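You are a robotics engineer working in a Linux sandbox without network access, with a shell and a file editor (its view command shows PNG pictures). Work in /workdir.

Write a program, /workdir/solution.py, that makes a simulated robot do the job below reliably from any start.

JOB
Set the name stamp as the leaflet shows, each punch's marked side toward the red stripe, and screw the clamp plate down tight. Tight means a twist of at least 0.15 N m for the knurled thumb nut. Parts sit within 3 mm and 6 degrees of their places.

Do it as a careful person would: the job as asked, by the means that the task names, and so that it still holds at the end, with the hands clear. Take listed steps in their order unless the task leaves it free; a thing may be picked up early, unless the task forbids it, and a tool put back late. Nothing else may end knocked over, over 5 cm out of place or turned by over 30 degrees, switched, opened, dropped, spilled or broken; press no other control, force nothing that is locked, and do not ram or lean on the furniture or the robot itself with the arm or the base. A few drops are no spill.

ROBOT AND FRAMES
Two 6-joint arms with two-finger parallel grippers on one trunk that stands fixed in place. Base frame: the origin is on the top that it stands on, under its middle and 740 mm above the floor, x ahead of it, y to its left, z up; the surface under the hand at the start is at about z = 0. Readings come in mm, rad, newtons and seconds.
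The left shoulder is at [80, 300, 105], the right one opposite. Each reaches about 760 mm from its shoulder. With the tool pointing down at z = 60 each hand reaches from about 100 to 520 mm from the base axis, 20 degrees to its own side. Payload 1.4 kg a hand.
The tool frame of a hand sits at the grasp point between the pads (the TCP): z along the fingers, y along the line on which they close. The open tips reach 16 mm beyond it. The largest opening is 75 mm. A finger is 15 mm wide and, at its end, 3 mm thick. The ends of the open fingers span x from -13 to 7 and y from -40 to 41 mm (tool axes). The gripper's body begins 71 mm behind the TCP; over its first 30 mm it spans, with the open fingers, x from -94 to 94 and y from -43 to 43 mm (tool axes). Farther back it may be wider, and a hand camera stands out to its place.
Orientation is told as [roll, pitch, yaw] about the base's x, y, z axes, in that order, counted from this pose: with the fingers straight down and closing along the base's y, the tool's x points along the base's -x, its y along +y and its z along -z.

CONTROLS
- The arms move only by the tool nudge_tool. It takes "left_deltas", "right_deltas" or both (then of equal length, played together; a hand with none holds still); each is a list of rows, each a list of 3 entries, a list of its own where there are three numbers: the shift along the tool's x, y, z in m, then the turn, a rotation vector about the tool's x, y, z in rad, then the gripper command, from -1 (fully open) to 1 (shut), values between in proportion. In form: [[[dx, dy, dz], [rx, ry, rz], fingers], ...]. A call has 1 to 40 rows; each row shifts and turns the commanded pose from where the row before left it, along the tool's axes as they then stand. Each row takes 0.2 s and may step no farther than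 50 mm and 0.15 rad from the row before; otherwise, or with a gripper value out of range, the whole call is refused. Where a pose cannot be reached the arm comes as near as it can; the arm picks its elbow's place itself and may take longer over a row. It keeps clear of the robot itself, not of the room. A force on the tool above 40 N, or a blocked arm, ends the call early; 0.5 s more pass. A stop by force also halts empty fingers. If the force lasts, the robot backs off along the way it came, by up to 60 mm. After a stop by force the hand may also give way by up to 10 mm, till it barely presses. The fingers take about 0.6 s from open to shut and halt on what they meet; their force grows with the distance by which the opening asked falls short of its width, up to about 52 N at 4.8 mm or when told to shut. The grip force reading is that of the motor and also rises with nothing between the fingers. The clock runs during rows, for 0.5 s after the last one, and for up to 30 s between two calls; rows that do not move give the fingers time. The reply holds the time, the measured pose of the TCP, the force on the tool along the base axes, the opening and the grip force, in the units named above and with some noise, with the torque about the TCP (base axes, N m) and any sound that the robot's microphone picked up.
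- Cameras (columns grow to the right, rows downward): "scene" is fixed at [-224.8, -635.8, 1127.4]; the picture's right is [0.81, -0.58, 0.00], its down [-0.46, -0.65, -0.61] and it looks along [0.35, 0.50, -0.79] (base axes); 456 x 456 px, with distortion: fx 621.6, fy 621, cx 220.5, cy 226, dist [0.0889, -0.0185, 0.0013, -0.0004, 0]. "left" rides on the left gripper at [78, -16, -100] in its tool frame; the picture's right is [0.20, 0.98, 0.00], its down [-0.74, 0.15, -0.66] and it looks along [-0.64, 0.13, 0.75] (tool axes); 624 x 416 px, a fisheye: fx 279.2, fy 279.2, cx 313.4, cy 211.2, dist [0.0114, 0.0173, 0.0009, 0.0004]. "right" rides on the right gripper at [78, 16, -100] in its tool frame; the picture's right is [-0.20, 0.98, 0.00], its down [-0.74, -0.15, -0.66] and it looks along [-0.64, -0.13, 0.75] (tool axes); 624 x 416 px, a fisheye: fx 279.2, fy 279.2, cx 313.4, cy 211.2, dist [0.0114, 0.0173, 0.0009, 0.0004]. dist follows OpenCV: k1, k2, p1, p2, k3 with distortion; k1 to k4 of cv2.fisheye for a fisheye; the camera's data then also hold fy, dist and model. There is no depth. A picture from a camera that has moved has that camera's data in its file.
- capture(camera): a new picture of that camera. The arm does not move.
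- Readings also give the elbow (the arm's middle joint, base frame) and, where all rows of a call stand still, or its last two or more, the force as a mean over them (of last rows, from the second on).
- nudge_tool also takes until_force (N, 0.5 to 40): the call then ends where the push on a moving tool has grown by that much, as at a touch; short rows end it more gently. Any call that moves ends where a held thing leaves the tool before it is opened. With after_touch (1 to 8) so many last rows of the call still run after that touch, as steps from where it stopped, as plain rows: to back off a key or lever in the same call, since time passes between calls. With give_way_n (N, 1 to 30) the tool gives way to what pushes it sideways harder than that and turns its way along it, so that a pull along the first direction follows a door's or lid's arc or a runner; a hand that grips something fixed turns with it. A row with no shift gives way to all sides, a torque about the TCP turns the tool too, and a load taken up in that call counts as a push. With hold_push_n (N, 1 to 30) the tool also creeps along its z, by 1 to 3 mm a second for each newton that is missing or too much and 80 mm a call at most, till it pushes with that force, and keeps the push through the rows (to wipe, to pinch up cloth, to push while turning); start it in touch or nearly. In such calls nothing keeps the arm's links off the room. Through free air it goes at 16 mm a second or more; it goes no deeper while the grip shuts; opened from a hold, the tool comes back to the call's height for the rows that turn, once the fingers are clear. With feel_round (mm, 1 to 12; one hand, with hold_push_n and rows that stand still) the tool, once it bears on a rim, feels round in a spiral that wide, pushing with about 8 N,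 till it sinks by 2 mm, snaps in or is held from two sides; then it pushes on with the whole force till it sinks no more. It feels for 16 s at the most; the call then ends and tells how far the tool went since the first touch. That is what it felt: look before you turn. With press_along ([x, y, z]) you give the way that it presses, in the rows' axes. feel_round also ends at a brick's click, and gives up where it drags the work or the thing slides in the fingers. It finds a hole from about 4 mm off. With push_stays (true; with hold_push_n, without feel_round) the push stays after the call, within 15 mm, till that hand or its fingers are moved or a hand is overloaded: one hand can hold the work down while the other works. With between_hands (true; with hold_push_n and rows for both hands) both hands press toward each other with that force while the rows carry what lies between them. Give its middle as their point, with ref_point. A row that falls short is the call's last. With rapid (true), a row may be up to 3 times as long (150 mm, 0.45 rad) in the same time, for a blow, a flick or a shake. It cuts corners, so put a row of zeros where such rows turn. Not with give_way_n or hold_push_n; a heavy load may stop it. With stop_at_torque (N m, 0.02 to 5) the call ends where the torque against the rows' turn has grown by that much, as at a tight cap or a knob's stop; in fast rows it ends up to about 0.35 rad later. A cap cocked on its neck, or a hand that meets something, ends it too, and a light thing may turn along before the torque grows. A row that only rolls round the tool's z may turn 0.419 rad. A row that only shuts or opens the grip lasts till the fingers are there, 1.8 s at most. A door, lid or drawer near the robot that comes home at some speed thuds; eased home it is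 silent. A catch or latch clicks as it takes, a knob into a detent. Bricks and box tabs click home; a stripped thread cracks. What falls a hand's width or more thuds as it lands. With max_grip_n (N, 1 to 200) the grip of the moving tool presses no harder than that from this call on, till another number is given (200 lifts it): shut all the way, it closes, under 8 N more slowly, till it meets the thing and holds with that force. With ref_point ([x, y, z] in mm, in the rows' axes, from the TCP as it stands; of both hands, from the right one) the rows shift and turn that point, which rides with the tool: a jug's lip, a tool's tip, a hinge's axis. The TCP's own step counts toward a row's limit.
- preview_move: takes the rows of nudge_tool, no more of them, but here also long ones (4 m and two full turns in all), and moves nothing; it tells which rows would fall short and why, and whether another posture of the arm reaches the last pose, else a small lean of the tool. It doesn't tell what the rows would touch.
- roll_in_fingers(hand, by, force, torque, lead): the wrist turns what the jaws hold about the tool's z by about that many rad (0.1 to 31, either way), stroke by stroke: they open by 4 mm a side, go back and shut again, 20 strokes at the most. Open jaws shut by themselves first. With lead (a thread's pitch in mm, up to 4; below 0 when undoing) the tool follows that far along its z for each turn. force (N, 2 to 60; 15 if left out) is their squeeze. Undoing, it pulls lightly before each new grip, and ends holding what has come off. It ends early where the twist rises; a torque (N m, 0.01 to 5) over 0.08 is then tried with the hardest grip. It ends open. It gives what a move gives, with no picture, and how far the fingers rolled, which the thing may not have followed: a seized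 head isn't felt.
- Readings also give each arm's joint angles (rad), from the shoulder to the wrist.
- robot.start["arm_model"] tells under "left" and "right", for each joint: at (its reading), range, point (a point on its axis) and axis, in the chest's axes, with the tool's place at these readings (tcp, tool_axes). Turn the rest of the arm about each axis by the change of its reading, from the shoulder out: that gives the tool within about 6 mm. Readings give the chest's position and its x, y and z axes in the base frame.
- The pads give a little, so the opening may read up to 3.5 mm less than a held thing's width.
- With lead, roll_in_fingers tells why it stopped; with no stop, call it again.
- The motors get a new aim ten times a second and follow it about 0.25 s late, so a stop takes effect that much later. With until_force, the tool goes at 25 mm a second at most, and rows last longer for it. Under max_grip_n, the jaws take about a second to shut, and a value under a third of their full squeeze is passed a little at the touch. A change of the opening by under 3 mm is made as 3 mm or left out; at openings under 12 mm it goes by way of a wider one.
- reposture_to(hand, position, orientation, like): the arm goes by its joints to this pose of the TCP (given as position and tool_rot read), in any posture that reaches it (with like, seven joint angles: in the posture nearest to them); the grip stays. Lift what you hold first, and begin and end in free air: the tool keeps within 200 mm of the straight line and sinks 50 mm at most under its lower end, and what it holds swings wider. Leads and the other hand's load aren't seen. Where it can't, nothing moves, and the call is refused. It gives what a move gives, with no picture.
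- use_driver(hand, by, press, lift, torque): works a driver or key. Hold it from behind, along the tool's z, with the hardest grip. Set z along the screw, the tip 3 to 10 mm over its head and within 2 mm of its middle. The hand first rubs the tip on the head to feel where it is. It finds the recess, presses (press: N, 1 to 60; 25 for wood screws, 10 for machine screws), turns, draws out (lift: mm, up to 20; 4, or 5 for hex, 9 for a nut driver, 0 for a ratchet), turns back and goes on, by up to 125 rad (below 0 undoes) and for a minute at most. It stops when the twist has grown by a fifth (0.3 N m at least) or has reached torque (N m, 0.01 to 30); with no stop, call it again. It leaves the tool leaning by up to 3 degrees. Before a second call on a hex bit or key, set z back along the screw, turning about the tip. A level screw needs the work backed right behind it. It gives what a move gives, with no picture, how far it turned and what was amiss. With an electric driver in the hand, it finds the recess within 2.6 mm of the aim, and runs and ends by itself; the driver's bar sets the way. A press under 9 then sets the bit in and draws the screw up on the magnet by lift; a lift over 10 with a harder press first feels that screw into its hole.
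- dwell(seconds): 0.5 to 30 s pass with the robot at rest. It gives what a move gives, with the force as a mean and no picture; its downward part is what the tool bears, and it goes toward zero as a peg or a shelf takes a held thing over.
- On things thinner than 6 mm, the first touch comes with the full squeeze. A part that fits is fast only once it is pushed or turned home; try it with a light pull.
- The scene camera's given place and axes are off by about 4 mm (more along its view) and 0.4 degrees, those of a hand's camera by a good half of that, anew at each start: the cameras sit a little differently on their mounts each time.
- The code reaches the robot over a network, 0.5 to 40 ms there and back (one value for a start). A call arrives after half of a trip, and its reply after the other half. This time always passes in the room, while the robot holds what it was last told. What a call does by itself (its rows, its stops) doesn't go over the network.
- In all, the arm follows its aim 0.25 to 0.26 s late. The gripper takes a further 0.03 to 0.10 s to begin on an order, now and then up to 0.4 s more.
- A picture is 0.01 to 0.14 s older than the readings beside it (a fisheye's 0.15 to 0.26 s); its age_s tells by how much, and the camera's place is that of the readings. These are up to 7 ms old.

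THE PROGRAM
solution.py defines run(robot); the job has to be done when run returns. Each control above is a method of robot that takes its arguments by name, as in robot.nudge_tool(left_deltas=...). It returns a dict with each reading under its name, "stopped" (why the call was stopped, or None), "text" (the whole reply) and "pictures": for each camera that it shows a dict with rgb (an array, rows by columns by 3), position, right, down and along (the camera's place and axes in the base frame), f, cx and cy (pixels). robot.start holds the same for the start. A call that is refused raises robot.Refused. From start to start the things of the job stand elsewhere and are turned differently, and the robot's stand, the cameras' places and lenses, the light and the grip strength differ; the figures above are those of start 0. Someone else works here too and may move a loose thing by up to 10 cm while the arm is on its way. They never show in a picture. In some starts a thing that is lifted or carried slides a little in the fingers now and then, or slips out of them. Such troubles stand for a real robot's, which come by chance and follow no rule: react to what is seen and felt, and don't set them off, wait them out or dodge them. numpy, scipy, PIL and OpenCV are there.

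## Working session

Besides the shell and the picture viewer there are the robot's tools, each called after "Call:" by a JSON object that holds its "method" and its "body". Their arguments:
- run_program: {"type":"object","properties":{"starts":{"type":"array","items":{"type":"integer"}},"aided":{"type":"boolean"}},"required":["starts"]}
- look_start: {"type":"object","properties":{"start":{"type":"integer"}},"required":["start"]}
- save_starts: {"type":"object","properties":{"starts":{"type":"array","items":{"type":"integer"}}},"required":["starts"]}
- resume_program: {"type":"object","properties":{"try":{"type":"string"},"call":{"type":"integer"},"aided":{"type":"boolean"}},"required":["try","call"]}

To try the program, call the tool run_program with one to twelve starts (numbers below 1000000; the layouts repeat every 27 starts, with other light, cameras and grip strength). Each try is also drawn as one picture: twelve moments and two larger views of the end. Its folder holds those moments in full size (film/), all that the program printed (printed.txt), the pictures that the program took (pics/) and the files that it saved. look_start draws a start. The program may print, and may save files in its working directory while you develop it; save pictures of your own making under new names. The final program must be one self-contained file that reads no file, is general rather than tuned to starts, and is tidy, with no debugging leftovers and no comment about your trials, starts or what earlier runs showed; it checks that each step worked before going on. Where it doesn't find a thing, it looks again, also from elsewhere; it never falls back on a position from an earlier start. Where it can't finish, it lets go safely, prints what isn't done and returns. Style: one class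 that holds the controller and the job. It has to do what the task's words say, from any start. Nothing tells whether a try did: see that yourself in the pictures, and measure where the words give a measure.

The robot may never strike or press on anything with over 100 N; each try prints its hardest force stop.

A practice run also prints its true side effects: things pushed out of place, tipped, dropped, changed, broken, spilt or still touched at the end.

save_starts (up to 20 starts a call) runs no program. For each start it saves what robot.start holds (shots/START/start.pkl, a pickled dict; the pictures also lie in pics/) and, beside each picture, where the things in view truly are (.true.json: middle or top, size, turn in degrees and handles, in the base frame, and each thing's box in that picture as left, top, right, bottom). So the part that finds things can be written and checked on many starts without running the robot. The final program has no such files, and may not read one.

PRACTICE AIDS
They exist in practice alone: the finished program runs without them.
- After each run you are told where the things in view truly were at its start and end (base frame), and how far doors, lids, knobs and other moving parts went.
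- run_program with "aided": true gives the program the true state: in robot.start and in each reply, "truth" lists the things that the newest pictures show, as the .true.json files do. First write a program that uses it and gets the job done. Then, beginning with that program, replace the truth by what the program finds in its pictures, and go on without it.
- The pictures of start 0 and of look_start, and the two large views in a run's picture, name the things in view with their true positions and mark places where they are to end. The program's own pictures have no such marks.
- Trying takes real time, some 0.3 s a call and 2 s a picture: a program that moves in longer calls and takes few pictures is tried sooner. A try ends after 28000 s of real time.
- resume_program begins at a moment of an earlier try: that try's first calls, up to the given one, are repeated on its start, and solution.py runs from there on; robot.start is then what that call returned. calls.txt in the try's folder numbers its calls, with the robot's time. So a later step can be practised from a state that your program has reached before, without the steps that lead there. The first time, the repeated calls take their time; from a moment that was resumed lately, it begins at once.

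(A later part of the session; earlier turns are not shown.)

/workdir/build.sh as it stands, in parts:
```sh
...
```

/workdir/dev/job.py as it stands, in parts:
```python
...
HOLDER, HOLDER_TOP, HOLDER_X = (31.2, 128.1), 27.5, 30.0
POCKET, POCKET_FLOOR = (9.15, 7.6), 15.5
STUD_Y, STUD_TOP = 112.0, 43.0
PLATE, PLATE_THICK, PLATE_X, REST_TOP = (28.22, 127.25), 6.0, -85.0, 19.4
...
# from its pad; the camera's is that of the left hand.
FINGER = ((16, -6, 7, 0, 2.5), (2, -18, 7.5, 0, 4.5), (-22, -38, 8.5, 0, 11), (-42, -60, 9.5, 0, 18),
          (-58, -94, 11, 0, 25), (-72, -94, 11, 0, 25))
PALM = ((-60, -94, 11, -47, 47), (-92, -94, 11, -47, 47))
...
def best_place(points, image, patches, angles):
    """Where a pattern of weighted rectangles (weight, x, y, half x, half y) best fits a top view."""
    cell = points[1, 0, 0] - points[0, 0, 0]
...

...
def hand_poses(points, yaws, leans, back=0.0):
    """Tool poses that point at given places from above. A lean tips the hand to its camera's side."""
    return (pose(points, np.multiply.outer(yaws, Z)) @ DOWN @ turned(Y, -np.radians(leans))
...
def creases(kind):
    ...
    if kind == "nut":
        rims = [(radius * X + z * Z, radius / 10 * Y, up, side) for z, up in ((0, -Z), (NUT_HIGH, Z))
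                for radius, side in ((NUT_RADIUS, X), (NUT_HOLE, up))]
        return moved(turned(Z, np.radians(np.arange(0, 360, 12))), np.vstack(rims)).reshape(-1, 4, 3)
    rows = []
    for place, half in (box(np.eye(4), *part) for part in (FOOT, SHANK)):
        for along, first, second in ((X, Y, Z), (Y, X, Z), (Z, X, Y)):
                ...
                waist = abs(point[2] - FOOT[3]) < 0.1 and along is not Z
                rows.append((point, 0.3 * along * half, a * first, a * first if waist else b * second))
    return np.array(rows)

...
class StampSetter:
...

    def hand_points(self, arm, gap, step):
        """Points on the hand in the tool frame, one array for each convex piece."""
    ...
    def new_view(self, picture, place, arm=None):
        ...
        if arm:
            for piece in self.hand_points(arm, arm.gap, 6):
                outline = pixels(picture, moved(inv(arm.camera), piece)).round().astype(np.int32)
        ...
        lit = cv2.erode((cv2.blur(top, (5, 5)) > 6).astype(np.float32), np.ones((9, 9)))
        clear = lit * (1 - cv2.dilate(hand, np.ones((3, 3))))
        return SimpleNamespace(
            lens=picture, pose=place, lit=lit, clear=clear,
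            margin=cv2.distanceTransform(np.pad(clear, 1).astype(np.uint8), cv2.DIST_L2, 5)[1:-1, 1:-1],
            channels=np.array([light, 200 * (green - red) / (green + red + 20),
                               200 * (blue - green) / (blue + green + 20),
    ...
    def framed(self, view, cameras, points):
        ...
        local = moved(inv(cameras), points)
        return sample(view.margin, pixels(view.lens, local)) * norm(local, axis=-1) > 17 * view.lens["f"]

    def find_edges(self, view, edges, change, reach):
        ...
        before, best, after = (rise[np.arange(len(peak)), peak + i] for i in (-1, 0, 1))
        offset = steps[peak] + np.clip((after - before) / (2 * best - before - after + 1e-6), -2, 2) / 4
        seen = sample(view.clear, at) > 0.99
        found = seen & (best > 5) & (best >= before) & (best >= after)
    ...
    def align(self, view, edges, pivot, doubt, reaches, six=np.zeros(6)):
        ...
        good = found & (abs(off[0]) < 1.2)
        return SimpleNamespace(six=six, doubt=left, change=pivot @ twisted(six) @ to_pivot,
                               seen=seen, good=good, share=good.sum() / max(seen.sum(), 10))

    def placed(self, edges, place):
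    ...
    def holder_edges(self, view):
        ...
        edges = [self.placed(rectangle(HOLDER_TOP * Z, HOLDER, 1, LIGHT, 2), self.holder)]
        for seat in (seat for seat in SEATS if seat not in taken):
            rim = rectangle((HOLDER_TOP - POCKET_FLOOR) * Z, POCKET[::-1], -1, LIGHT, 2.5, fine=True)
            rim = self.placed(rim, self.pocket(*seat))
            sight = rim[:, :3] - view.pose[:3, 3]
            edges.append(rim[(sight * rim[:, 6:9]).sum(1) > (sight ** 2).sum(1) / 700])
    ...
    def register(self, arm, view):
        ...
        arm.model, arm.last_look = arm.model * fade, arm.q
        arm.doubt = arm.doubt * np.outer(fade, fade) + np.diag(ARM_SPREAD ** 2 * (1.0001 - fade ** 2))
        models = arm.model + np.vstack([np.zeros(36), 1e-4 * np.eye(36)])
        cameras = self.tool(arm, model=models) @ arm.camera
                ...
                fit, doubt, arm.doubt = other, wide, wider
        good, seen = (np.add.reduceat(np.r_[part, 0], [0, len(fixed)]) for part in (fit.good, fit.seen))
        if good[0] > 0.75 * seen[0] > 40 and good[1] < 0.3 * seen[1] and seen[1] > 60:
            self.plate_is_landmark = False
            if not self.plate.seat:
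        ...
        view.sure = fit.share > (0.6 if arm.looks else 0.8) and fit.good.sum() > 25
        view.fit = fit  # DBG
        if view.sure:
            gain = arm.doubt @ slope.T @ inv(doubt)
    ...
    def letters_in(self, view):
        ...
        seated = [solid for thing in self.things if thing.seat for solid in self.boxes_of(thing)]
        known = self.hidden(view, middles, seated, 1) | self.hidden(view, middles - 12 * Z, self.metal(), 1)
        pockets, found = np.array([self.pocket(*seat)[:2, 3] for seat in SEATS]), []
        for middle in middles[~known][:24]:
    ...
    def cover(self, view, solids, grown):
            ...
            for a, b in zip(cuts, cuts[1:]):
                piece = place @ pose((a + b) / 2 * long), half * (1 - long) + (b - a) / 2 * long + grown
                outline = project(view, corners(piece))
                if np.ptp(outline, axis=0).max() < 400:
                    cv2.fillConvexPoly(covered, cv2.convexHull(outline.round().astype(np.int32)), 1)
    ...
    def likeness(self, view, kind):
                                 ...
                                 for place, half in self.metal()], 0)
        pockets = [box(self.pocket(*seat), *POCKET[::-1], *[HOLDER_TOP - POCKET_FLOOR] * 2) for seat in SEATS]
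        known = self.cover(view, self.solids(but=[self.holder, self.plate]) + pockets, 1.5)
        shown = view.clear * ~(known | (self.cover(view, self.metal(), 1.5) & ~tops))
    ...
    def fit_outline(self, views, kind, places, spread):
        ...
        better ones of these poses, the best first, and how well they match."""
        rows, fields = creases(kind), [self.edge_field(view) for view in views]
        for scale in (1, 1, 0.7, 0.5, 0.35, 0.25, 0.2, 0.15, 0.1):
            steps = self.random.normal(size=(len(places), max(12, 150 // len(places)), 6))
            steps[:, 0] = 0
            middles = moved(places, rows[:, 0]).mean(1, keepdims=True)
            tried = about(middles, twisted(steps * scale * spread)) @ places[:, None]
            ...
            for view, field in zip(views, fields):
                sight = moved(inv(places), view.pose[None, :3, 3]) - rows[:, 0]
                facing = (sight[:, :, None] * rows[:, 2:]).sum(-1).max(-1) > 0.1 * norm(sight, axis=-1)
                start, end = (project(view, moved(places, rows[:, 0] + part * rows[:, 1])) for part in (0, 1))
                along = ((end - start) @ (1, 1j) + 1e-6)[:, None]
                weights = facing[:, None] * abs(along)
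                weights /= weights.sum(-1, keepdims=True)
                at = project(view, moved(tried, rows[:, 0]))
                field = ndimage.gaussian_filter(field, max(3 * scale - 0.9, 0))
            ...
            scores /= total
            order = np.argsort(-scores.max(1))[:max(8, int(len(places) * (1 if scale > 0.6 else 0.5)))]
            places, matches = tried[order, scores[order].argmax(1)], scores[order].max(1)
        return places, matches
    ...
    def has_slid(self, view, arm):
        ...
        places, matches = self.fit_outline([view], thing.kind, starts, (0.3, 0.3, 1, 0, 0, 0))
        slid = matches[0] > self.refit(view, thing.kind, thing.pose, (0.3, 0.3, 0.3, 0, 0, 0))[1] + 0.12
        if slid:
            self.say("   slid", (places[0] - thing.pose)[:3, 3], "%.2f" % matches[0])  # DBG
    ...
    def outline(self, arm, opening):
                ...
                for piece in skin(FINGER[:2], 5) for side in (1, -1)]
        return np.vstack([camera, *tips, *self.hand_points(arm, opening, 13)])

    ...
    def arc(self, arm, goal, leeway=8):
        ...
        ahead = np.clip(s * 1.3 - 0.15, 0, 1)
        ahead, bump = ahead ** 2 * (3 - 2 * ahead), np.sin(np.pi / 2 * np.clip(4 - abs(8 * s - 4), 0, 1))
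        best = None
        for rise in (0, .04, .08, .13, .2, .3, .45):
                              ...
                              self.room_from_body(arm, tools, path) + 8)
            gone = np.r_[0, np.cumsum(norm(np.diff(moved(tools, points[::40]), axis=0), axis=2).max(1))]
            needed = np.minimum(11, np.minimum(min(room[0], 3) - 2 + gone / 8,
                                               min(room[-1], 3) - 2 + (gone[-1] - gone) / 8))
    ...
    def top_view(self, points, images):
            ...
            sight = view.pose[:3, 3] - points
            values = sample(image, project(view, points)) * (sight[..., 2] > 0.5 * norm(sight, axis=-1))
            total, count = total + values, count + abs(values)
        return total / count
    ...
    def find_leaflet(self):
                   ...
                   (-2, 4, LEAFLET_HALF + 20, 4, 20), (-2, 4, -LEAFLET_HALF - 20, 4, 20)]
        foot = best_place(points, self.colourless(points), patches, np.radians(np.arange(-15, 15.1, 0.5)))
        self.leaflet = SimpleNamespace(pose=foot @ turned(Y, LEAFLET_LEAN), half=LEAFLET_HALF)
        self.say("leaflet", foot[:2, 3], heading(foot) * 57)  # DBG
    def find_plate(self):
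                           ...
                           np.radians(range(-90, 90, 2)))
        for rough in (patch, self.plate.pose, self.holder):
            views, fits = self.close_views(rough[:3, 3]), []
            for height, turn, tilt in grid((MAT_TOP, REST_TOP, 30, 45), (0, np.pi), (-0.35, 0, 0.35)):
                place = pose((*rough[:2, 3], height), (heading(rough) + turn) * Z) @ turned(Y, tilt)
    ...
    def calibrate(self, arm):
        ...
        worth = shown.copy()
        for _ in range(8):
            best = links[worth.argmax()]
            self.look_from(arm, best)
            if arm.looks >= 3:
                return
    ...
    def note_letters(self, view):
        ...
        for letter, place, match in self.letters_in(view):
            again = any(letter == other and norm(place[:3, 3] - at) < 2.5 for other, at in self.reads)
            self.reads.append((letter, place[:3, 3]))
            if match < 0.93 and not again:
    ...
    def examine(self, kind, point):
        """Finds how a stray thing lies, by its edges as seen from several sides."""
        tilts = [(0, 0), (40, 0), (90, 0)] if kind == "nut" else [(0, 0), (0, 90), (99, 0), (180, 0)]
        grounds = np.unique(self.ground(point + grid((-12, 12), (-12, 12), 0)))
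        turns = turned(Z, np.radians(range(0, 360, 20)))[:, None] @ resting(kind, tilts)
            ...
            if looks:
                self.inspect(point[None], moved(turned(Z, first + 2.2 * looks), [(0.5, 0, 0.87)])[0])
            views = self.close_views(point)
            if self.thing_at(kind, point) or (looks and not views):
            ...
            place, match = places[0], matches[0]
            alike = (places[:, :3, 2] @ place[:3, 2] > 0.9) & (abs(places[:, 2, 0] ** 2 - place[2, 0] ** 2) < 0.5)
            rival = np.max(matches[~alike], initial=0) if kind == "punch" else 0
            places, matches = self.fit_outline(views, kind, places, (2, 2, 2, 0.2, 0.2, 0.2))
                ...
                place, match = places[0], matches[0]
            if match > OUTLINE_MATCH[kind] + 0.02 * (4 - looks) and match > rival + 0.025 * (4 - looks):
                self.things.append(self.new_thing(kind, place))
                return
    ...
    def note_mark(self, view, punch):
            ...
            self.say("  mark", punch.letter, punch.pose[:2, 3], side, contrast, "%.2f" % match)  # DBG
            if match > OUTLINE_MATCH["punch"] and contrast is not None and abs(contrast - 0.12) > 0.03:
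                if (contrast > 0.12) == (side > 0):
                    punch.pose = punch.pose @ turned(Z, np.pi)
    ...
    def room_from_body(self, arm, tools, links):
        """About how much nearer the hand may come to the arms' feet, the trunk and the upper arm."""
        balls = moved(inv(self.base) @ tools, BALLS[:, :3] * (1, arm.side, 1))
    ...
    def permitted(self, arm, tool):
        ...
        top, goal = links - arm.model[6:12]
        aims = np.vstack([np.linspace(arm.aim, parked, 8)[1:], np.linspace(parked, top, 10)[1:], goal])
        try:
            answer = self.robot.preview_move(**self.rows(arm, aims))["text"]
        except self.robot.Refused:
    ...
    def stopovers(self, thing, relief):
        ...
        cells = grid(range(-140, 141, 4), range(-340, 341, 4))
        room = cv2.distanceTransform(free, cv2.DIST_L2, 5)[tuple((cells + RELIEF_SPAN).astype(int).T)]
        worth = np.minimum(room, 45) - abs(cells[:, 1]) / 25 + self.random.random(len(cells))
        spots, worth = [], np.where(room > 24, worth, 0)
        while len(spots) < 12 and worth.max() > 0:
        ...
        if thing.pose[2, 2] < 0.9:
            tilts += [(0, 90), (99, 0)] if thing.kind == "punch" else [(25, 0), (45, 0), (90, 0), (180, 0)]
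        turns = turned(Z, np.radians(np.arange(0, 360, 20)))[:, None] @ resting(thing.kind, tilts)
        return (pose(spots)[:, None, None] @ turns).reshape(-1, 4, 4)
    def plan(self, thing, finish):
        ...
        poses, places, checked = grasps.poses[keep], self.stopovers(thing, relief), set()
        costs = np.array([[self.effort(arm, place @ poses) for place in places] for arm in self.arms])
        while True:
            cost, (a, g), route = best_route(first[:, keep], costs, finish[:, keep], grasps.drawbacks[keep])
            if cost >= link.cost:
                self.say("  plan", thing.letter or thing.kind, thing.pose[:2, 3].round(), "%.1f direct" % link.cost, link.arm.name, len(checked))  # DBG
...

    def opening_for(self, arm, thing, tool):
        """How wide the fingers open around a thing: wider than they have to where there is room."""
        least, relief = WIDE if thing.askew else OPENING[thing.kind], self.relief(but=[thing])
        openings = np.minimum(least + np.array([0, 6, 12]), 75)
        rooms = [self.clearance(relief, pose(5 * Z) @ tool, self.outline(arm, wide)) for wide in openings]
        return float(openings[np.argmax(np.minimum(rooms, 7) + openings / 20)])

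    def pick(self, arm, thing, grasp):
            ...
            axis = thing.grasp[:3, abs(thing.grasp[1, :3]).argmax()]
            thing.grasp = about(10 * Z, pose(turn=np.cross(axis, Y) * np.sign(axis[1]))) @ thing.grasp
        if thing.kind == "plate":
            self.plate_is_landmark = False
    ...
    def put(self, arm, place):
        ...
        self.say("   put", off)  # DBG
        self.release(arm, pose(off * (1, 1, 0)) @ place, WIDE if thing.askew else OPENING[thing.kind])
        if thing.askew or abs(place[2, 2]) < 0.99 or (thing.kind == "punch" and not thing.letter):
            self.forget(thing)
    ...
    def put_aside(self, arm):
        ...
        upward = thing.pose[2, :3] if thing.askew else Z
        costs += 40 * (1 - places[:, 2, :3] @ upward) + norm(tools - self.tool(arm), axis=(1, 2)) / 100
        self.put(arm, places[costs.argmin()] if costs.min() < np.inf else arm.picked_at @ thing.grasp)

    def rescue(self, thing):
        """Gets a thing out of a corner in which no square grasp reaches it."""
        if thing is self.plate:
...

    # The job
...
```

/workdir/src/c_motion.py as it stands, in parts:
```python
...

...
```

```bash
cd /workdir && cat src/h_job.py; cat dev/harness.py
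```

```text
    # The job

    def survey(self):
        for arm in self.arms:
            self.park(arm)
        self.find_station()
        for arm in self.arms:
            self.calibrate(arm)
        self.look_over(np.zeros(2), 500)
        self.find_leaflet()
        self.note_strays(np.zeros(2), 500)
        self.surveyed = True

    def entry(self, seat, inset, height, tilt):
        """A punch over its pocket: its foot's leading corner lies so far inside the pocket's corner
        and so high over the rim, and the punch is tilted about that corner by a share of TILT."""
        shift = pose((*np.broadcast_to(inset, 2), HOLDER_TOP - POCKET_FLOOR + height))
        return self.pocket(*seat) @ shift @ about(-np.r_[FOOT[:2], 0], pose(turn=tilt * TILT))

    def seating_costs(self, seat, relief):
        """For each arm and grasp, how poorly it can set a punch into a pocket."""
        grasps = self.grasps["punch"]
        suited = (abs(grasps.poses[:, 1, 1]) > 0.9) & (abs(grasps.leans - 15) <= 15) & (grasps.drawbacks < 2)
        tools = np.array([self.pocket(*seat), self.entry(seat, 3, 2.5, 1)])[:, None] @ grasps.poses
        finish = np.full((2, len(suited)), np.inf)
        for costs, arm in zip(finish, self.arms):
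            costs[suited] = self.effort(arm, tools[:, suited]).max(0) + grasps.drawbacks[suited]
            self.add_crowding(costs, relief, tools[0], self.outline(arm, 11))
        return finish

    def set_punch(self, seat):
        arm = self.fetch("punch", LINES[seat[0]][1][seat[1]], partial(self.seating_costs, seat))
        punch = arm.held
        for inset in (3.2, 4.5, 2.5, 5.5):
            if self.insert(arm, seat, (min(inset, 3.2), inset)):
                punch.seat = seat
                return self.release(arm, self.pocket(*seat), 20)
        raise RuntimeError("the punch does not go into its pocket")

    def insert(self, arm, seat, inset):
        """Dips one corner of the punch's foot into the pocket, slides it into the pocket's corner,
        rights the punch and lowers it. Tells whether it reached the floor."""
        punch = arm.held

        def at(inset, height, tilt):
            return self.entry(seat, inset, height, tilt) @ inv(punch.grasp)

        def state(tag):  # DBG
            now = inv(self.pocket(*seat)) @ self.tool(arm) @ punch.grasp  # DBG
            self.say("   " + tag, moved(now, [-np.r_[FOOT[:2], 0]])[0] + np.r_[FOOT[:2], -11], twist(now)[3:] * 57)  # DBG

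        def off():
            return (inv(self.pocket(*seat)) @ self.tool(arm) @ punch.grasp)[:3, 3]

        self.lower_over(arm, at((-1, 1), 2.5, 1), at(inset, 2.5, 1), 0.8)
        state("over")  # DBG
        self.glide(arm, at(inset, -3.5, 1), step=1.5, free=False)
        state("dipped")  # DBG
        self.glide(arm, at(0, -3.5, 1), step=1, free=False, push=(-1.1, 1.1, -1))
        state("cornered")  # DBG
        self.glide(arm, at(0, -3.5, 0), step=3.5, free=False, push=(-0.9, 0.9, -1.2))
        state("upright")  # DBG
        if norm(off()[:2]) < 5.5:
            self.glide(arm, at(0, -15, 0), step=2, free=False)
        state("down")  # DBG
        self.check_grip(arm)
        return off()[2] < 3.5

    def check_lines(self):
        """Looks whether each punch stands in its pocket and shows its letter."""
        self.views, doubtful = [], [thing for thing in self.things if thing.seat]
        for _ in range(3):
            self.inspect(np.array([punch.pose[:3, 3] + FACE_Z * Z for punch in doubtful]), need=0.3)
            doubtful = [punch for punch in doubtful if not any(
                place is not None and norm((place - punch.pose)[:3, 3]) < 4 for place in (
                    self.measure(view, punch) for view in self.close_views(punch.pose[:3, 3])))]
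            if not doubtful:
                return
        self.lose(doubtful[0], "does not stand in its pocket")

    def lay_plate(self):
        self.check_lines()
        plate, goal, grasps = self.plate, self.holder @ pose(HOLDER_TOP * Z), self.grasps["plate"]
        unsuited = np.where((grasps.leans >= 15) & (grasps.drawbacks == 0), 0, np.inf)
        finish = np.array([self.effort(arm, goal @ grasps.poses) + unsuited for arm in self.arms])
        arm = self.fetch("plate", None, lambda relief: finish)

        def at(height, shift=(0, 0)):
            return pose((*shift, height)) @ goal @ inv(plate.grasp)

        def higher_end(place):
            return moved(inv(goal) @ place, [-STUD_Y * Y, STUD_Y * Y])[:, 2].max()

        def watch(view):
            if not self.watch_plate(view, arm):
                raise RuntimeError("the plate is not seen in the fingers")
            return higher_end(plate.pose)

        watch(self.look(arm))
        for _ in range(5):
            watch(self.hover(arm, at(0)))
            self.descend(arm, at(23), within=0.6, lever=STUD_Y)
            self.glide(arm, at(15), step=1.5, free=False)
            circling = [at(15 - turn / 3, 2 * np.array([np.cos(turn), np.sin(turn)]))
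                        for turn in np.linspace(0, 6 * np.pi, 30)]
            self.drive(arm, self.links_for(arm, np.array(circling), margin=0), free=False)
            if watch(self.look(arm)) < 13.5:
                self.glide(arm, at(1), step=2, free=False, push=(0, 0, -2))
                if watch(self.look(arm)) < 10:
                    break
        else:
            raise RuntimeError("the plate does not go over the punches and studs")
        self.release(arm, goal, 75)
        place, match = self.fit_plate([self.look(arm)], goal, (0.5, 0.5, 4, 0.02, 0.03, 0.005))
        self.say("   laid", twist(inv(goal) @ place) * [1, 1, 1, 57, 57, 57], "%.2f" % match)  # DBG
        if match < 0.5 or higher_end(place) > 8:
            self.lose(plate, "does not lie on the holder")
        plate.seat, self.plate_is_landmark = "holder", True

    def stroke_of(self, arm, stud, grasp):
        """The stud's pose turned to where an arm's clockwise stroke begins, and the stroke's angle."""
        starts = stud @ turned(Z, -0.05 * np.arange(126))
        rolls = self.links_for(arm, starts @ pose(STUD_TOP * Z) @ grasp, margin=0.1)[:, 5]
        if np.isnan(rolls).all():
            return stud, 0.0
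        first = np.nanargmin(rolls)
        return starts[first], 0.05 * (np.isnan(np.roll(rolls, -first)).argmax() - 1)

    def stroke_costs(self, stud, leans):
        """For each arm and each lean of the hand, how poorly it can turn a nut on the stud."""
        spans = np.array([[self.stroke_of(arm, stud, grasp)[1] for grasp in hand_poses(8 * Z, 0, leans, 10)]
                          for arm in self.arms])
        return np.where(spans > 1, 5 * (4.2 - spans) + leans / 5, np.inf)

    def screw_nut(self, side):
        stud, grasps = self.holder @ pose((0, side * STUD_Y, 0)), self.grasps["nut"]
        costs = self.stroke_costs(stud, NUT_LEANS)
        if not any(thing.seat == side for thing in self.things):
            finish = np.full((2, len(grasps.leans)), np.inf)
            for lean, cost in zip(NUT_LEANS, costs.T):
                finish[:, (grasps.leans == lean) & (grasps.drawbacks == 0)] = cost[:, None]
            self.start_nut(self.fetch("nut", None, lambda relief: finish), stud, side)
        arm, lean = lowest(costs)
        nut = next(thing for thing in self.things if thing.seat == side)
        self.tighten(self.arms[arm], nut, stud, hand_poses(9 * Z, 0, NUT_LEANS[lean], 10))
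        self.tight.append(side)

    def twirl(self, arm, grasp, start, heights, angles, step, **options):
        """Turns the tool clockwise about a stud, between two heights of the nut and two angles."""
        way = np.linspace(*np.c_[heights, angles], int(abs(angles[1] - angles[0]) / step) + 2)[1:]
        tools = start @ pose(np.outer(way[:, 0], Z), np.outer(-way[:, 1], Z)) @ grasp
        self.drive(arm, self.links_for(arm, tools, margin=-0.1), free=False, **options)

    def start_nut(self, arm, stud, side):
        """Sets the held nut on a stud and turns it till a light pull shows that the thread holds."""
        nut = arm.held
        grasp = inv(nut.grasp)
        start, span = self.stroke_of(arm, stud, grasp)
        over = start @ pose((STUD_TOP + 2.5) * Z) @ grasp
        for _ in range(3):
            self.lower_over(arm, over, over, 0.6)
            self.say("   over stud", (inv(start) @ nut.pose)[:3, 3])  # DBG
            self.glide(arm, pose(-6.5 * Z) @ over, step=1.5, free=False)
            self.say("   on stud", (inv(start) @ nut.pose)[:3, 3])  # DBG
            self.twirl(arm, grasp, start, (STUD_TOP - 4, STUD_TOP - 5), (0, span), 0.135)
            self.say("   turned", (inv(start) @ nut.pose)[:3, 3])  # DBG
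            turned_on = self.tool(arm)
            self.glide(arm, pose(7.5 * Z) @ turned_on, step=2, free=False)
            self.say("   pulled", (inv(start) @ nut.pose)[:3, 3], arm.gap)  # DBG
            self.check_grip(arm)
            if (self.tool(arm) - turned_on)[2, 3] < 3:
                self.glide(arm, turned_on, step=3, free=False)
                nut.seat = side
                return self.release(arm, stud @ pose(THREAD_START * Z), OPENING["nut"])
        # Both faces look alike, but only one takes the thread.
        nut.pose, nut.grasp = overturned(nut.pose), overturned(nut.grasp)
        raise RuntimeError("the nut does not catch the thread, and is to be turned over")

    def tighten(self, arm, nut, stud, grasp):
        """Runs a nut down stroke by stroke, then makes sure of the twist that it bears."""
        start, span = self.stroke_of(arm, stud, grasp)
        bottom, snug = HOLDER_TOP + PLATE_THICK, False

        def angle():
            return (1 - heading(inv(start) @ self.tool(arm) @ inv(grasp))) % (2 * np.pi) - 1

        arm.opening = OPENING["nut"]
        around = start @ pose(nut.pose[2, 3] * Z) @ grasp
        self.hover(arm, around)
        self.glide(arm, around)
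        for _ in range(int(70 / span)):
            height, first = nut.pose[2, 3], 0.2 * span * snug
            self.twirl(arm, grasp, start, (height, height), (angle(), first), 0.4, rapid=True)
            self.settle(arm, start @ pose(height * Z, -first * Z) @ grasp, 1.2, lever=0)
            self.say("   regrip", "%.1f" % height, (inv(start) @ self.tool(arm) @ inv(grasp))[:3, 3])  # DBG
            self.grip(arm, 0)
            if abs(arm.gap - 2 * NUT_RADIUS) > 3.5:
                self.grip(arm, OPENING["nut"])
                self.lose(nut, "is not on its stud")
            try:
                if snug and self.bears_twist(arm, grasp, start, height, first):
                    return
                snug = False
                self.twirl(arm, grasp, start, (height, height - span * THREAD / (2 * np.pi)),
                           (angle(), span), 0.3, rapid=True, stop_at_torque=0.25)
            except RuntimeError as trouble:
                self.say("   ", trouble)  # DBG
                snug = True
            finally:
                self.say("   stroke", "%.2f" % angle(), (inv(start) @ self.tool(arm) @ inv(grasp))[:3, 3], arm.reply[arm.name + "_wrist_torque"], arm.gap)  # DBG
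                nut.pose[2, 3] = max(height - (angle() - first) * THREAD / (2 * np.pi), bottom)
                self.grip(arm, OPENING["nut"])
            if arm.astray:
                self.resync(arm)
        raise RuntimeError("the nut does not get tight")

    def bears_twist(self, arm, grasp, start, height, first):
        """Turns on slowly. Tells whether the nut resists with more than the twist that is asked
        for and the wrist's friction together."""
        for angle in first + np.arange(0, 0.6, 0.1):
            self.twirl(arm, grasp, start, (height, height), (angle, angle + 0.1), 0.03)
            self.say("   twist", "%.1f" % angle, arm.reply[arm.name + "_wrist_torque"])  # DBG
            if arm.reply[arm.name + "_wrist_torque"][2] > TIGHT + WRIST_FRICTION:
                return True
        return False

    def open_steps(self):
        """What is left to do, in its order: the words for each step, and its function."""
        taken = [thing.seat for thing in self.things]
        steps = [] if self.surveyed else [("the survey of the table", self.survey)]
        steps += [(f"punch {index + 1} of line {row + 1}", partial(self.set_punch, (row, index)))
                  for row, index in SEATS if (row, index) not in taken]
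        steps += [] if self.plate.seat else [("the clamp plate", self.lay_plate)]
        return steps + [(f"the {arm.name} nut", partial(self.screw_nut, arm.side))
                        for arm in self.arms if arm.side not in self.tight]

    def attempt(self, task, *actions):
        """Does a step of the job. Tells whether it went without trouble."""
        try:
            for action in actions:
                action()
        except (RuntimeError, self.robot.Refused) as trouble:
            print(f"Trouble with {task}: {trouble}.")
            self.say("TROUBLE", task, trouble)  # DBG
            return False
        return True

    def clear_hands(self):
        for arm in sorted(self.arms, key=lambda arm: arm.parked):
            self.park(arm)

    def work(self):
        for arm in self.arms:
            self.mount_camera(arm)
        for _ in range(70):
            if not self.open_steps() or self.troubles > 7:
                break
            task, step = self.open_steps()[0]
            self.troubles = 0 if self.attempt(task, self.recover, step) else self.troubles + 1
        for _ in range(4):
            if self.attempt("clearing the hands", self.empty_hands, self.clear_hands):
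                break
        if self.open_steps():
            print("Not done: " + ", ".join(task for task, _ in self.open_steps()) + ".")


def run(robot):
    StampSetter(robot).work()


# ---- development harness ----
import sys, os, pickle, time, traceback, json, resource
np.set_printoptions(precision=2, suppress=True, linewidth=250)


class Proxy:
    def __init__(s, robot, n=0):
        s.r, s.n, s.start, s.Refused, s.clock, s.truth = robot, n, robot.start, robot.Refused, 0, None

    def __getattr__(s, name):
        f = getattr(s.r, name)

        def call(**k):
            s.n += 1
            if s.clock > LIMIT:
                raise TimeoutError("time limit of the harness")
            r = f(**k)
            s.clock = r.get("clock", s.clock)
            if r.get("truth"):
                s.truth = r["truth"]
            for line in r["text"].split("\n"):
                if "sound" in line or "heard" in line or "out of reach" in line or "stopped" in line:
                    print("%d %.0f   !! %s" % (s.n, s.clock, line[:200]), file=open("log.txt", "a"))
            return r
        return call


class Dev(StampSetter):
    count = -1

    def say(s, *a):
        print(getattr(s.robot, "n", 0), "%.0f" % getattr(s.robot, "clock", 0), *a, file=open("log.txt", "a"))

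    def look(s, arm):
        v = super().look(arm)
        if not v.sure or norm(v.fit.six[:3]) > 5 or v.fit.share < .7:
            s.say("   view", arm.name, "sure" if v.sure else "UNSURE", "%.2f" % v.fit.share, v.fit.good.sum(), v.fit.six * [1, 1, 1, 57, 57, 57])
        pickle.dump((s.robot.n, arm.name, v.pose, s.tool(arm), arm.gap, s.robot.truth, s.base, arm.held and arm.held.grasp), open("views.pkl", "ab"))
        return v

    def learn_lead(s, arm, joints):
        pickle.dump((s.robot.n, arm.name, arm.aim.copy(), arm.q.copy(), arm.way.copy(), joints.copy(), sys._getframe(2).f_code.co_name, arm.held and arm.held.kind), open("leads.pkl", "ab"))
        super().learn_lead(arm, joints)

    def attempt(s, task, *a):
        s.count += 1
        state = {k: v for k, v in s.__dict__.items() if k not in ("robot", "views", "patterns", "grasps", "mount_camera")}
        state["arms"] = [SimpleNamespace(**{**arm.__dict__, "window": SimpleNamespace(lens={k: v for k, v in arm.window.lens.items() if k != "rgb"}, margin=arm.window.margin)}) for arm in s.arms]
        pickle.dump(state, open("ck_%02d_%d.pkl" % (s.count, s.robot.n), "wb"))
        s.say("==", task, "real %.0f cpu %.0f MB %d" % (time.time() - T0, time.process_time(), resource.getrusage(0).ru_maxrss // 1024))
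        return super().attempt(task, *a)


T0 = time.time()


def run(robot):
    try:
        if RESUME:
            s = Scenario.__new__(Scenario)
            s.__dict__.update(pickle.load(open(RESUME, "rb")))
            s.robot, s.views = Proxy(robot, int(RESUME[:-4].split("_")[-1])), []
            s.patterns, s.grasps = s.letter_patterns(), {kind: grasps_of(kind) for kind in OPENING}
            s.count -= 1
            s.mount_camera = lambda arm: None
        else:
            s = Scenario(Proxy(robot))
        s.work()
        s.say("END real %.0f cpu %.0f" % (time.time() - T0, time.process_time()))
    except TimeoutError:
        print("cut by the harness")
    except Exception:
        print(traceback.format_exc(), file=open("log.txt", "a"))
        raise


Scenario, LIMIT, RESUME = Dev, 3800, None
```

```bash
cd /workdir && cp -r src src_pre_tidy && cat > /tmp/t1.py <<'EOF'
import sys; sys.path.insert(0,'dev')
from ed import *
A,B,C,D,E,F,G,H='a_head.py','b_geometry.py','c_motion.py','d_vision.py','e_room.py','f_search.py','g_handle.py','h_job.py'
sub(A,'''(-22, -38, 8.5, 0, 11), (-42, -60, 9.5, 0, 18),
          (-58''','''(-22, -38, 8.5, 0, 11),
          (-42, -60, 9.5, 0, 18), (-58''')
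sub(B,'"""Where a pattern of weighted rectangles (weight, x, y, half x, half y) best fits a top view."""','"""Where a pattern of rectangles (weight, x, y, half x, half y) best fits a top view."""')
sub(B,'"""Tool poses that point at given places from above. A lean tips the hand to its camera\'s side."""','"""Tool poses that point at places from above. A lean tips the hand to its camera\'s side."""')
sub(B,'''        rims = [(radius * X + z * Z, radius / 10 * Y, up, side) for z, up in ((0, -Z), (NUT_HIGH, Z))
                for radius, side in ((NUT_RADIUS, X), (NUT_HOLE, up))]
        return moved(turned(Z, np.radians(np.arange(0, 360, 12))), np.vstack(rims)).reshape(-1, 4, 3)
''','''        rims = [(radius * X + z * Z, radius / 10 * Y, up, side)
                for z, up in ((0, -Z), (NUT_HIGH, Z))
                for radius, side in ((NUT_RADIUS, X), (NUT_HOLE, up))]
        return moved(turned(Z, np.radians(range(0, 360, 12))), np.vstack(rims)).reshape(-1, 4, 3)
''')
sub(B,'''                rows.append((point, 0.3 * along * half, a * first, a * first if waist else b * second))
''','''                faces = a * first, a * first if waist else b * second
                rows.append((point, 0.3 * along * half, *faces))
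''')
sub(C,'''        return np.where(((q > LOW + margin) & (q < HIGH - margin)).all(-1)[..., None], links, np.nan)
''','''        inside = ((q > LOW + margin) & (q < HIGH - margin)).all(-1, keepdims=True)
        return np.where(inside, links, np.nan)
''')
sub(C,'"""Corrects the tool\'s pose till it is about that near to the goal, also at so long a lever."""','"""Corrects the tool till it is about that near to the goal, also at so long a lever."""')
sub(D,'''        clear = lit * (1 - cv2.dilate(hand, np.ones((3, 3))))
        return SimpleNamespace(
            lens=picture, pose=place, lit=lit, clear=clear,
            margin=cv2.distanceTransform(np.pad(clear, 1).astype(np.uint8), cv2.DIST_L2, 5)[1:-1, 1:-1],
''','''        clear = lit * (1 - cv2.dilate(hand, np.ones((3, 3))))
        margin = cv2.distanceTransform(np.pad(clear, 1).astype(np.uint8), cv2.DIST_L2, 5)
        return SimpleNamespace(
            lens=picture, pose=place, lit=lit, clear=clear, margin=margin[1:-1, 1:-1],
''')
sub(D,'''        return sample(view.margin, pixels(view.lens, local)) * norm(local, axis=-1) > 17 * view.lens["f"]
''','''        margin = sample(view.margin, pixels(view.lens, local)) / view.lens["f"]
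        return margin * norm(local, axis=-1) > 17
''')
sub(D,'''        offset = steps[peak] + np.clip((after - before) / (2 * best - before - after + 1e-6), -2, 2) / 4
''','''        bend = 2 * best - before - after + 1e-6
        offset = steps[peak] + np.clip((after - before) / bend, -2, 2) / 4
''')
sub(D,'''        for seat in (seat for seat in SEATS if seat not in taken):
            rim = rectangle((HOLDER_TOP - POCKET_FLOOR) * Z, POCKET[::-1], -1, LIGHT, 2.5, fine=True)
            rim = self.placed(rim, self.pocket(*seat))
''','''        mouth = rectangle(POCKET_DEPTH * Z, POCKET[::-1], -1, LIGHT, 2.5, fine=True)
        for seat in (seat for seat in SEATS if seat not in taken):
            rim = self.placed(mouth, self.pocket(*seat))
''')
sub(A,'''POCKET, POCKET_FLOOR = (9.15, 7.6), 15.5
''','''POCKET, POCKET_FLOOR, POCKET_DEPTH = (9.15, 7.6), 15.5, 12.0
''')
sub(D,'''        arm.doubt = arm.doubt * np.outer(fade, fade) + np.diag(ARM_SPREAD ** 2 * (1.0001 - fade ** 2))
''','''        drift = np.diag(ARM_SPREAD ** 2 * (1.0001 - fade ** 2))
        arm.doubt = arm.doubt * np.outer(fade, fade) + drift
''')
sub(D,'''        good, seen = (np.add.reduceat(np.r_[part, 0], [0, len(fixed)]) for part in (fit.good, fit.seen))
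''','''        good, seen = (np.add.reduceat(np.r_[part, 0], [0, len(fixed)])
                      for part in (fit.good, fit.seen))
''')
sub(D,'''        known = self.hidden(view, middles, seated, 1) | self.hidden(view, middles - 12 * Z, self.metal(), 1)
''','''        known = (self.hidden(view, middles, seated, 1)
                 | self.hidden(view, middles - 12 * Z, self.metal(), 1))
''')
sub(D,'''                piece = place @ pose((a + b) / 2 * long), half * (1 - long) + (b - a) / 2 * long + grown
                outline = project(view, corners(piece))
''','''                size = half * (1 - long) + (b - a) / 2 * long + grown
                outline = project(view, corners((place @ pose((a + b) / 2 * long), size)))
''')
sub(D,'''        pockets = [box(self.pocket(*seat), *POCKET[::-1], *[HOLDER_TOP - POCKET_FLOOR] * 2) for seat in SEATS]
''','''        pockets = [box(self.pocket(*seat), *POCKET[::-1], POCKET_DEPTH, POCKET_DEPTH)
                   for seat in SEATS]
''')
sub(D,'''                facing = (sight[:, :, None] * rows[:, 2:]).sum(-1).max(-1) > 0.1 * norm(sight, axis=-1)
                start, end = (project(view, moved(places, rows[:, 0] + part * rows[:, 1])) for part in (0, 1))
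''','''                facing = (sight[:, :, None] * normals).sum(-1).max(-1) > 0.1 * norm(sight, axis=-1)
                start, end = (project(view, moved(places, points + step))
                              for step in (0, stretches))
''')
sub(D,'''        rows, fields = creases(kind), [self.edge_field(view) for view in views]
''','''        rows, fields = creases(kind), [self.edge_field(view) for view in views]
        points, stretches, normals = rows[:, 0], rows[:, 1], rows[:, 2:]
''')
sub(D,'moved(places, rows[:, 0]).mean(1, keepdims=True)','moved(places, points).mean(1, keepdims=True)')
sub(D,'view.pose[None, :3, 3]) - rows[:, 0]','view.pose[None, :3, 3]) - points')
sub(D,'moved(tried, rows[:, 0])','moved(tried, points)')
sub(D,'''            order = np.argsort(-scores.max(1))[:max(8, int(len(places) * (1 if scale > 0.6 else 0.5)))]
''','''            kept = len(places) if scale > 0.6 else max(8, len(places) // 2)
            order = np.argsort(-scores.max(1))[:kept]
''')
sub(D,'''        slid = matches[0] > self.refit(view, thing.kind, thing.pose, (0.3, 0.3, 0.3, 0, 0, 0))[1] + 0.12
''','''        _, as_noted = self.refit(view, thing.kind, thing.pose, (0.3, 0.3, 0.3, 0, 0, 0))
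        slid = matches[0] > as_noted + 0.12
''')
sub(D,'def hand_points(self, arm, gap, step)','def hand_points(self, gap, step)')
sub(D,'self.hand_points(arm, arm.gap, 6)','self.hand_points(arm.gap, 6)')
sub(E,'self.hand_points(arm, opening, 13)','self.hand_points(opening, 13)')
sub(D,'''        return SimpleNamespace(six=six, doubt=left, change=pivot @ twisted(six) @ to_pivot,
                               seen=seen, good=good, share=good.sum() / max(seen.sum(), 10))
''','''        self.six = six  # DBG
        return SimpleNamespace(change=pivot @ twisted(six) @ to_pivot, doubt=left, seen=seen,
                               good=good, share=good.sum() / max(seen.sum(), 10))
''')
sub(D,'''        self.six = six  # DBG
''','')
sub(D,'''        view.fit = fit  # DBG
''','''        view.fit, fit.six = fit, twist(inv(view.pose) @ fit.change @ view.pose)  # DBG
''')
sub(E,'''        ahead, bump = ahead ** 2 * (3 - 2 * ahead), np.sin(np.pi / 2 * np.clip(4 - abs(8 * s - 4), 0, 1))
''','''        ahead = ahead ** 2 * (3 - 2 * ahead)
        bump = np.sin(np.pi / 2 * np.clip(4 - abs(8 * s - 4), 0, 1))
''')
sub(E,'''            gone = np.r_[0, np.cumsum(norm(np.diff(moved(tools, points[::40]), axis=0), axis=2).max(1))]
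''','''            strides = norm(np.diff(moved(tools, points[::40]), axis=0), axis=2).max(1)
            gone = np.r_[0, np.cumsum(strides)]
''')
sub(F,'''            values = sample(image, project(view, points)) * (sight[..., 2] > 0.5 * norm(sight, axis=-1))
''','''            steep = sight[..., 2] > 0.5 * norm(sight, axis=-1)
            values = sample(image, project(view, points)) * steep
''')
sub(F,'''        foot = best_place(points, self.colourless(points), patches, np.radians(np.arange(-15, 15.1, 0.5)))
''','''        turns = np.radians(np.arange(-15, 15.1, 0.5))
        foot = best_place(points, self.colourless(points), patches, turns)
''')
sub(F,'''        for rough in (patch, self.plate.pose, self.holder):
''','''        lies = grid((MAT_TOP, REST_TOP, 30, 45), (0, np.pi), (-0.35, 0, 0.35))
        for rough in (patch, self.plate.pose, self.holder):
''')
sub(F,'in grid((MAT_TOP, REST_TOP, 30, 45), (0, np.pi), (-0.35, 0, 0.35)):','in lies:')
sub(F,'''            again = any(letter == other and norm(place[:3, 3] - at) < 2.5 for other, at in self.reads)
''','''            again = any(letter == read and norm(place[:3, 3] - at) < 2.5 for read, at in self.reads)
''')
sub(F,'''        tilts = [(0, 0), (40, 0), (90, 0)] if kind == "nut" else [(0, 0), (0, 90), (99, 0), (180, 0)]
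''','''        tilts = [(0, 0)] + ([(40, 0), (90, 0)] if kind == "nut" else [(0, 90), (99, 0), (180, 0)])
''')
sub(F,'''                self.inspect(point[None], moved(turned(Z, first + 2.2 * looks), [(0.5, 0, 0.87)])[0])
''','''                side = turned(Z, first + 2.2 * looks)[:3, 0]
                self.inspect(point[None], 0.5 * side + 0.87 * Z)
''')
sub(F,'''            alike = (places[:, :3, 2] @ place[:3, 2] > 0.9) & (abs(places[:, 2, 0] ** 2 - place[2, 0] ** 2) < 0.5)
''','''            alike = ((places[:, :3, 2] @ place[:3, 2] > 0.9)
                     & (abs(places[:, 2, 0] ** 2 - place[2, 0] ** 2) < 0.5))
''')
sub(F,'''            if match > OUTLINE_MATCH[kind] + 0.02 * (4 - looks) and match > rival + 0.025 * (4 - looks):
''','''            if match > max(OUTLINE_MATCH[kind] + 0.02 * (4 - looks), rival + 0.025 * (4 - looks)):
''')
sub(F,'''            if match > OUTLINE_MATCH["punch"] and contrast is not None and abs(contrast - 0.12) > 0.03:
''','''            plain_to_see = contrast is not None and abs(contrast - 0.12) > 0.03
            if plain_to_see and match > OUTLINE_MATCH["punch"]:
''')
sub(G,'"""About how much nearer the hand may come to the arms\' feet, the trunk and the upper arm."""','"""About how much nearer the hand may come to the arms\' feet, trunk and upper arm."""')
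sub(G,'''        aims = np.vstack([np.linspace(arm.aim, parked, 8)[1:], np.linspace(parked, top, 10)[1:], goal])
''','''        aims = np.vstack([np.linspace(arm.aim, parked, 8)[1:], np.linspace(parked, top, 10)[1:],
                          goal])
''')
sub(G,'''        room = cv2.distanceTransform(free, cv2.DIST_L2, 5)[tuple((cells + RELIEF_SPAN).astype(int).T)]
''','''        room = cv2.distanceTransform(free, cv2.DIST_L2, 5)
        room = room[tuple((cells + RELIEF_SPAN).astype(int).T)]
''')
sub(G,'''            tilts += [(0, 90), (99, 0)] if thing.kind == "punch" else [(25, 0), (45, 0), (90, 0), (180, 0)]
''','''            tilts += {"punch": [(0, 90), (99, 0)],
                      "nut": [(25, 0), (45, 0), (90, 0), (180, 0)]}[thing.kind]
''')
sub(G,'''        costs = np.array([[self.effort(arm, place @ poses) for place in places] for arm in self.arms])
        while True:
            cost, (a, g), route = best_route(first[:, keep], costs, finish[:, keep], grasps.drawbacks[keep])
''','''        first, finish, drawbacks = first[:, keep], finish[:, keep], grasps.drawbacks[keep]
        costs = np.array([[self.effort(arm, place @ poses) for place in places]
                          for arm in self.arms])
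        while True:
            cost, (a, g), route = best_route(first, costs, finish, drawbacks)
''')
sub(G,'''        rooms = [self.clearance(relief, pose(5 * Z) @ tool, self.outline(arm, wide)) for wide in openings]
''','''        rooms = [self.clearance(relief, pose(5 * Z) @ tool, self.outline(arm, opening))
                 for opening in openings]
''')
sub(G,'''            thing.grasp = about(10 * Z, pose(turn=np.cross(axis, Y) * np.sign(axis[1]))) @ thing.grasp
''','''            squaring = pose(turn=np.cross(axis, Y) * np.sign(axis[1]))
            thing.grasp = about(10 * Z, squaring) @ thing.grasp
''')
sub(G,'''        self.release(arm, pose(off * (1, 1, 0)) @ place, WIDE if thing.askew else OPENING[thing.kind])
''','''        self.release(arm, pose(off * (1, 1, 0)) @ place, self.least_opening(thing))
''')
sub(G,'''    def opening_for(self, arm, thing, tool):
''','''    def least_opening(self, thing):
        return WIDE if thing.askew else OPENING[thing.kind]

    def opening_for(self, arm, thing, tool):
''')
sub(G,'''        least, relief = WIDE if thing.askew else OPENING[thing.kind], self.relief(but=[thing])
        openings = np.minimum(least + np.array([0, 6, 12]), 75)
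''','''        relief = self.relief(but=[thing])
        openings = np.minimum(self.least_opening(thing) + np.array([0, 6, 12]), 75)
''')
sub(G,'''        costs += 40 * (1 - places[:, 2, :3] @ upward) + norm(tools - self.tool(arm), axis=(1, 2)) / 100
        self.put(arm, places[costs.argmin()] if costs.min() < np.inf else arm.picked_at @ thing.grasp)
''','''        costs += 40 * (1 - places[:, 2, :3] @ upward)
        costs += norm(tools - self.tool(arm), axis=(1, 2)) / 100
        back = arm.picked_at @ thing.grasp
        self.put(arm, places[costs.argmin()] if costs.min() < np.inf else back)
''')
sub(G,'''        for _ in range(8):
            costs = np.array([self.effort(arm, tools) + backs / 2 + 10 * skews for arm in self.arms])
''','''        for _ in range(8):
            costs = np.array([self.effort(arm, tools) for arm in self.arms])
            costs += backs / 2 + 10 * skews
''')
sub(G,'"""Empties the hands, looks for what has gone missing, and clears the holder and the plate."""','"""Empties the hands, looks for what has gone missing, and clears holder and plate."""')
sub(G,'''            if not thing.seat and thing.pose[2, 3] > 12 and self.ground(middle_of(thing)) > MAT_TOP + 1:
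                self.move_away(thing)
''','''            on_metal = thing.pose[2, 3] > 12 and self.ground(middle_of(thing)) > MAT_TOP + 1
            if on_metal and not thing.seat:
                self.move_away(thing)
''')
sub(H,'''        suited = (abs(grasps.poses[:, 1, 1]) > 0.9) & (abs(grasps.leans - 15) <= 15) & (grasps.drawbacks < 2)
''','''        suited = ((abs(grasps.poses[:, 1, 1]) > 0.9) & (abs(grasps.leans - 15) <= 15)
                  & (grasps.drawbacks < 2))
''')
sub(H,'HOLDER_TOP - POCKET_FLOOR + height','POCKET_DEPTH + height')
sub(H,'"""The stud\'s pose turned to where an arm\'s clockwise stroke begins, and the stroke\'s angle."""','"""The stud\'s pose turned to where an arm\'s clockwise stroke begins, and its angle."""')
sub(H,'''        spans = np.array([[self.stroke_of(arm, stud, grasp)[1] for grasp in hand_poses(8 * Z, 0, leans, 10)]
                          for arm in self.arms])
''','''        grasps = hand_poses(8 * Z, 0, leans, 10)
        spans = np.array([[self.stroke_of(arm, stud, grasp)[1] for grasp in grasps]
                          for arm in self.arms])
''')
sub(H,'"""Sets the held nut on a stud and turns it till a light pull shows that the thread holds."""','"""Sets the held nut on a stud and turns it till a light pull shows that it is on."""')
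EOF
python3 /tmp/t1.py && sh build.sh final && grep -n "hand_points\|\.six" dev/*.py | grep -v "^dev/job.py"
```

```text
1897 lines
dev/harness.py:38:        if not v.sure or norm(v.fit.six[:3]) > 5 or v.fit.share < .7:
dev/harness.py:39:            s.say("   view", arm.name, "sure" if v.sure else "UNSURE", "%.2f" % v.fit.share, v.fit.good.sum(), v.fit.six * [1, 1, 1, 57, 57, 57])
dev/rp.py:24:    print(run,'t',(t1-t0)/len(V),'share',np.percentile([v.fit.share for v in V],[0,10,50]),'unsure',[i for i,v in enumerate(V) if not v.sure],'innov',np.percentile([norm(v.fit.six[:3]) for v in V],[50,90,100]),np.percentile([norm(v.fit.six[3:])*1e3 for v in V],[50,90,100]))
dev/sol_019.py:568:    def hand_points(self, arm, gap, step):
dev/sol_019.py:579:            for piece in self.hand_points(arm, arm.gap, 6):
dev/sol_019.py:910:        return np.vstack([camera, *tips, *self.hand_points(arm, opening, 13)])
dev/sol_019.py:1700:        if not v.sure or norm(v.fit.six[:3]) > 5 or v.fit.share < .7:
dev/sol_019.py:1701:            s.say("   view", arm.name, "sure" if v.sure else "UNSURE", "%.2f" % v.fit.share, v.fit.good.sum(), v.fit.six * [1, 1, 1, 57, 57, 57])
dev/sol_020.py:595:    def hand_points(self, arm, gap, step):
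dev/sol_020.py:606:            for piece in self.hand_points(arm, arm.gap, 6):
dev/sol_020.py:941:        return np.vstack([camera, *tips, *self.hand_points(arm, opening, 13)])
dev/sol_020.py:1742:        if not v.sure or norm(v.fit.six[:3]) > 5 or v.fit.share < .7:
dev/sol_020.py:1743:            s.say("   view", arm.name, "sure" if v.sure else "UNSURE", "%.2f" % v.fit.share, v.fit.good.sum(), v.fit.six * [1, 1, 1, 57, 57, 57])
dev/sol_022.py:613:    def hand_points(self, arm, gap, step):
dev/sol_022.py:624:            for piece in self.hand_points(arm, arm.gap, 6):
dev/sol_022.py:995:        return np.vstack([camera, *tips, *self.hand_points(arm, opening, 13)])
dev/sol_022.py:1922:        if not v.sure or norm(v.fit.six[:3]) > 5 or v.fit.share < .7:
dev/sol_022.py:1923:            s.say("   view", arm.name, "sure" if v.sure else "UNSURE", "%.2f" % v.fit.share, v.fit.good.sum(), v.fit.six * [1, 1, 1, 57, 57, 57])
dev/t4.py:5:    for piece in j.hand_points(arm,arm.gap,6): cv2.fillConvexPoly(hand,cv2.convexHull(pixels(pic,moved(inv(arm.camera),piece)).round().astype(np.int32)),1)
dev/t45.py:16:            if z==8: six=f.six
dev/t5.py:21:    for a in j.arms: f=j.mount_camera(a); r.append((f.share,*f.six[:3]))
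```

```bash
cd /workdir && sh build.sh dev && tail -3 solution.py
```

```text
Scenario, LIMIT, RESUME = Dev, 3800, None
```

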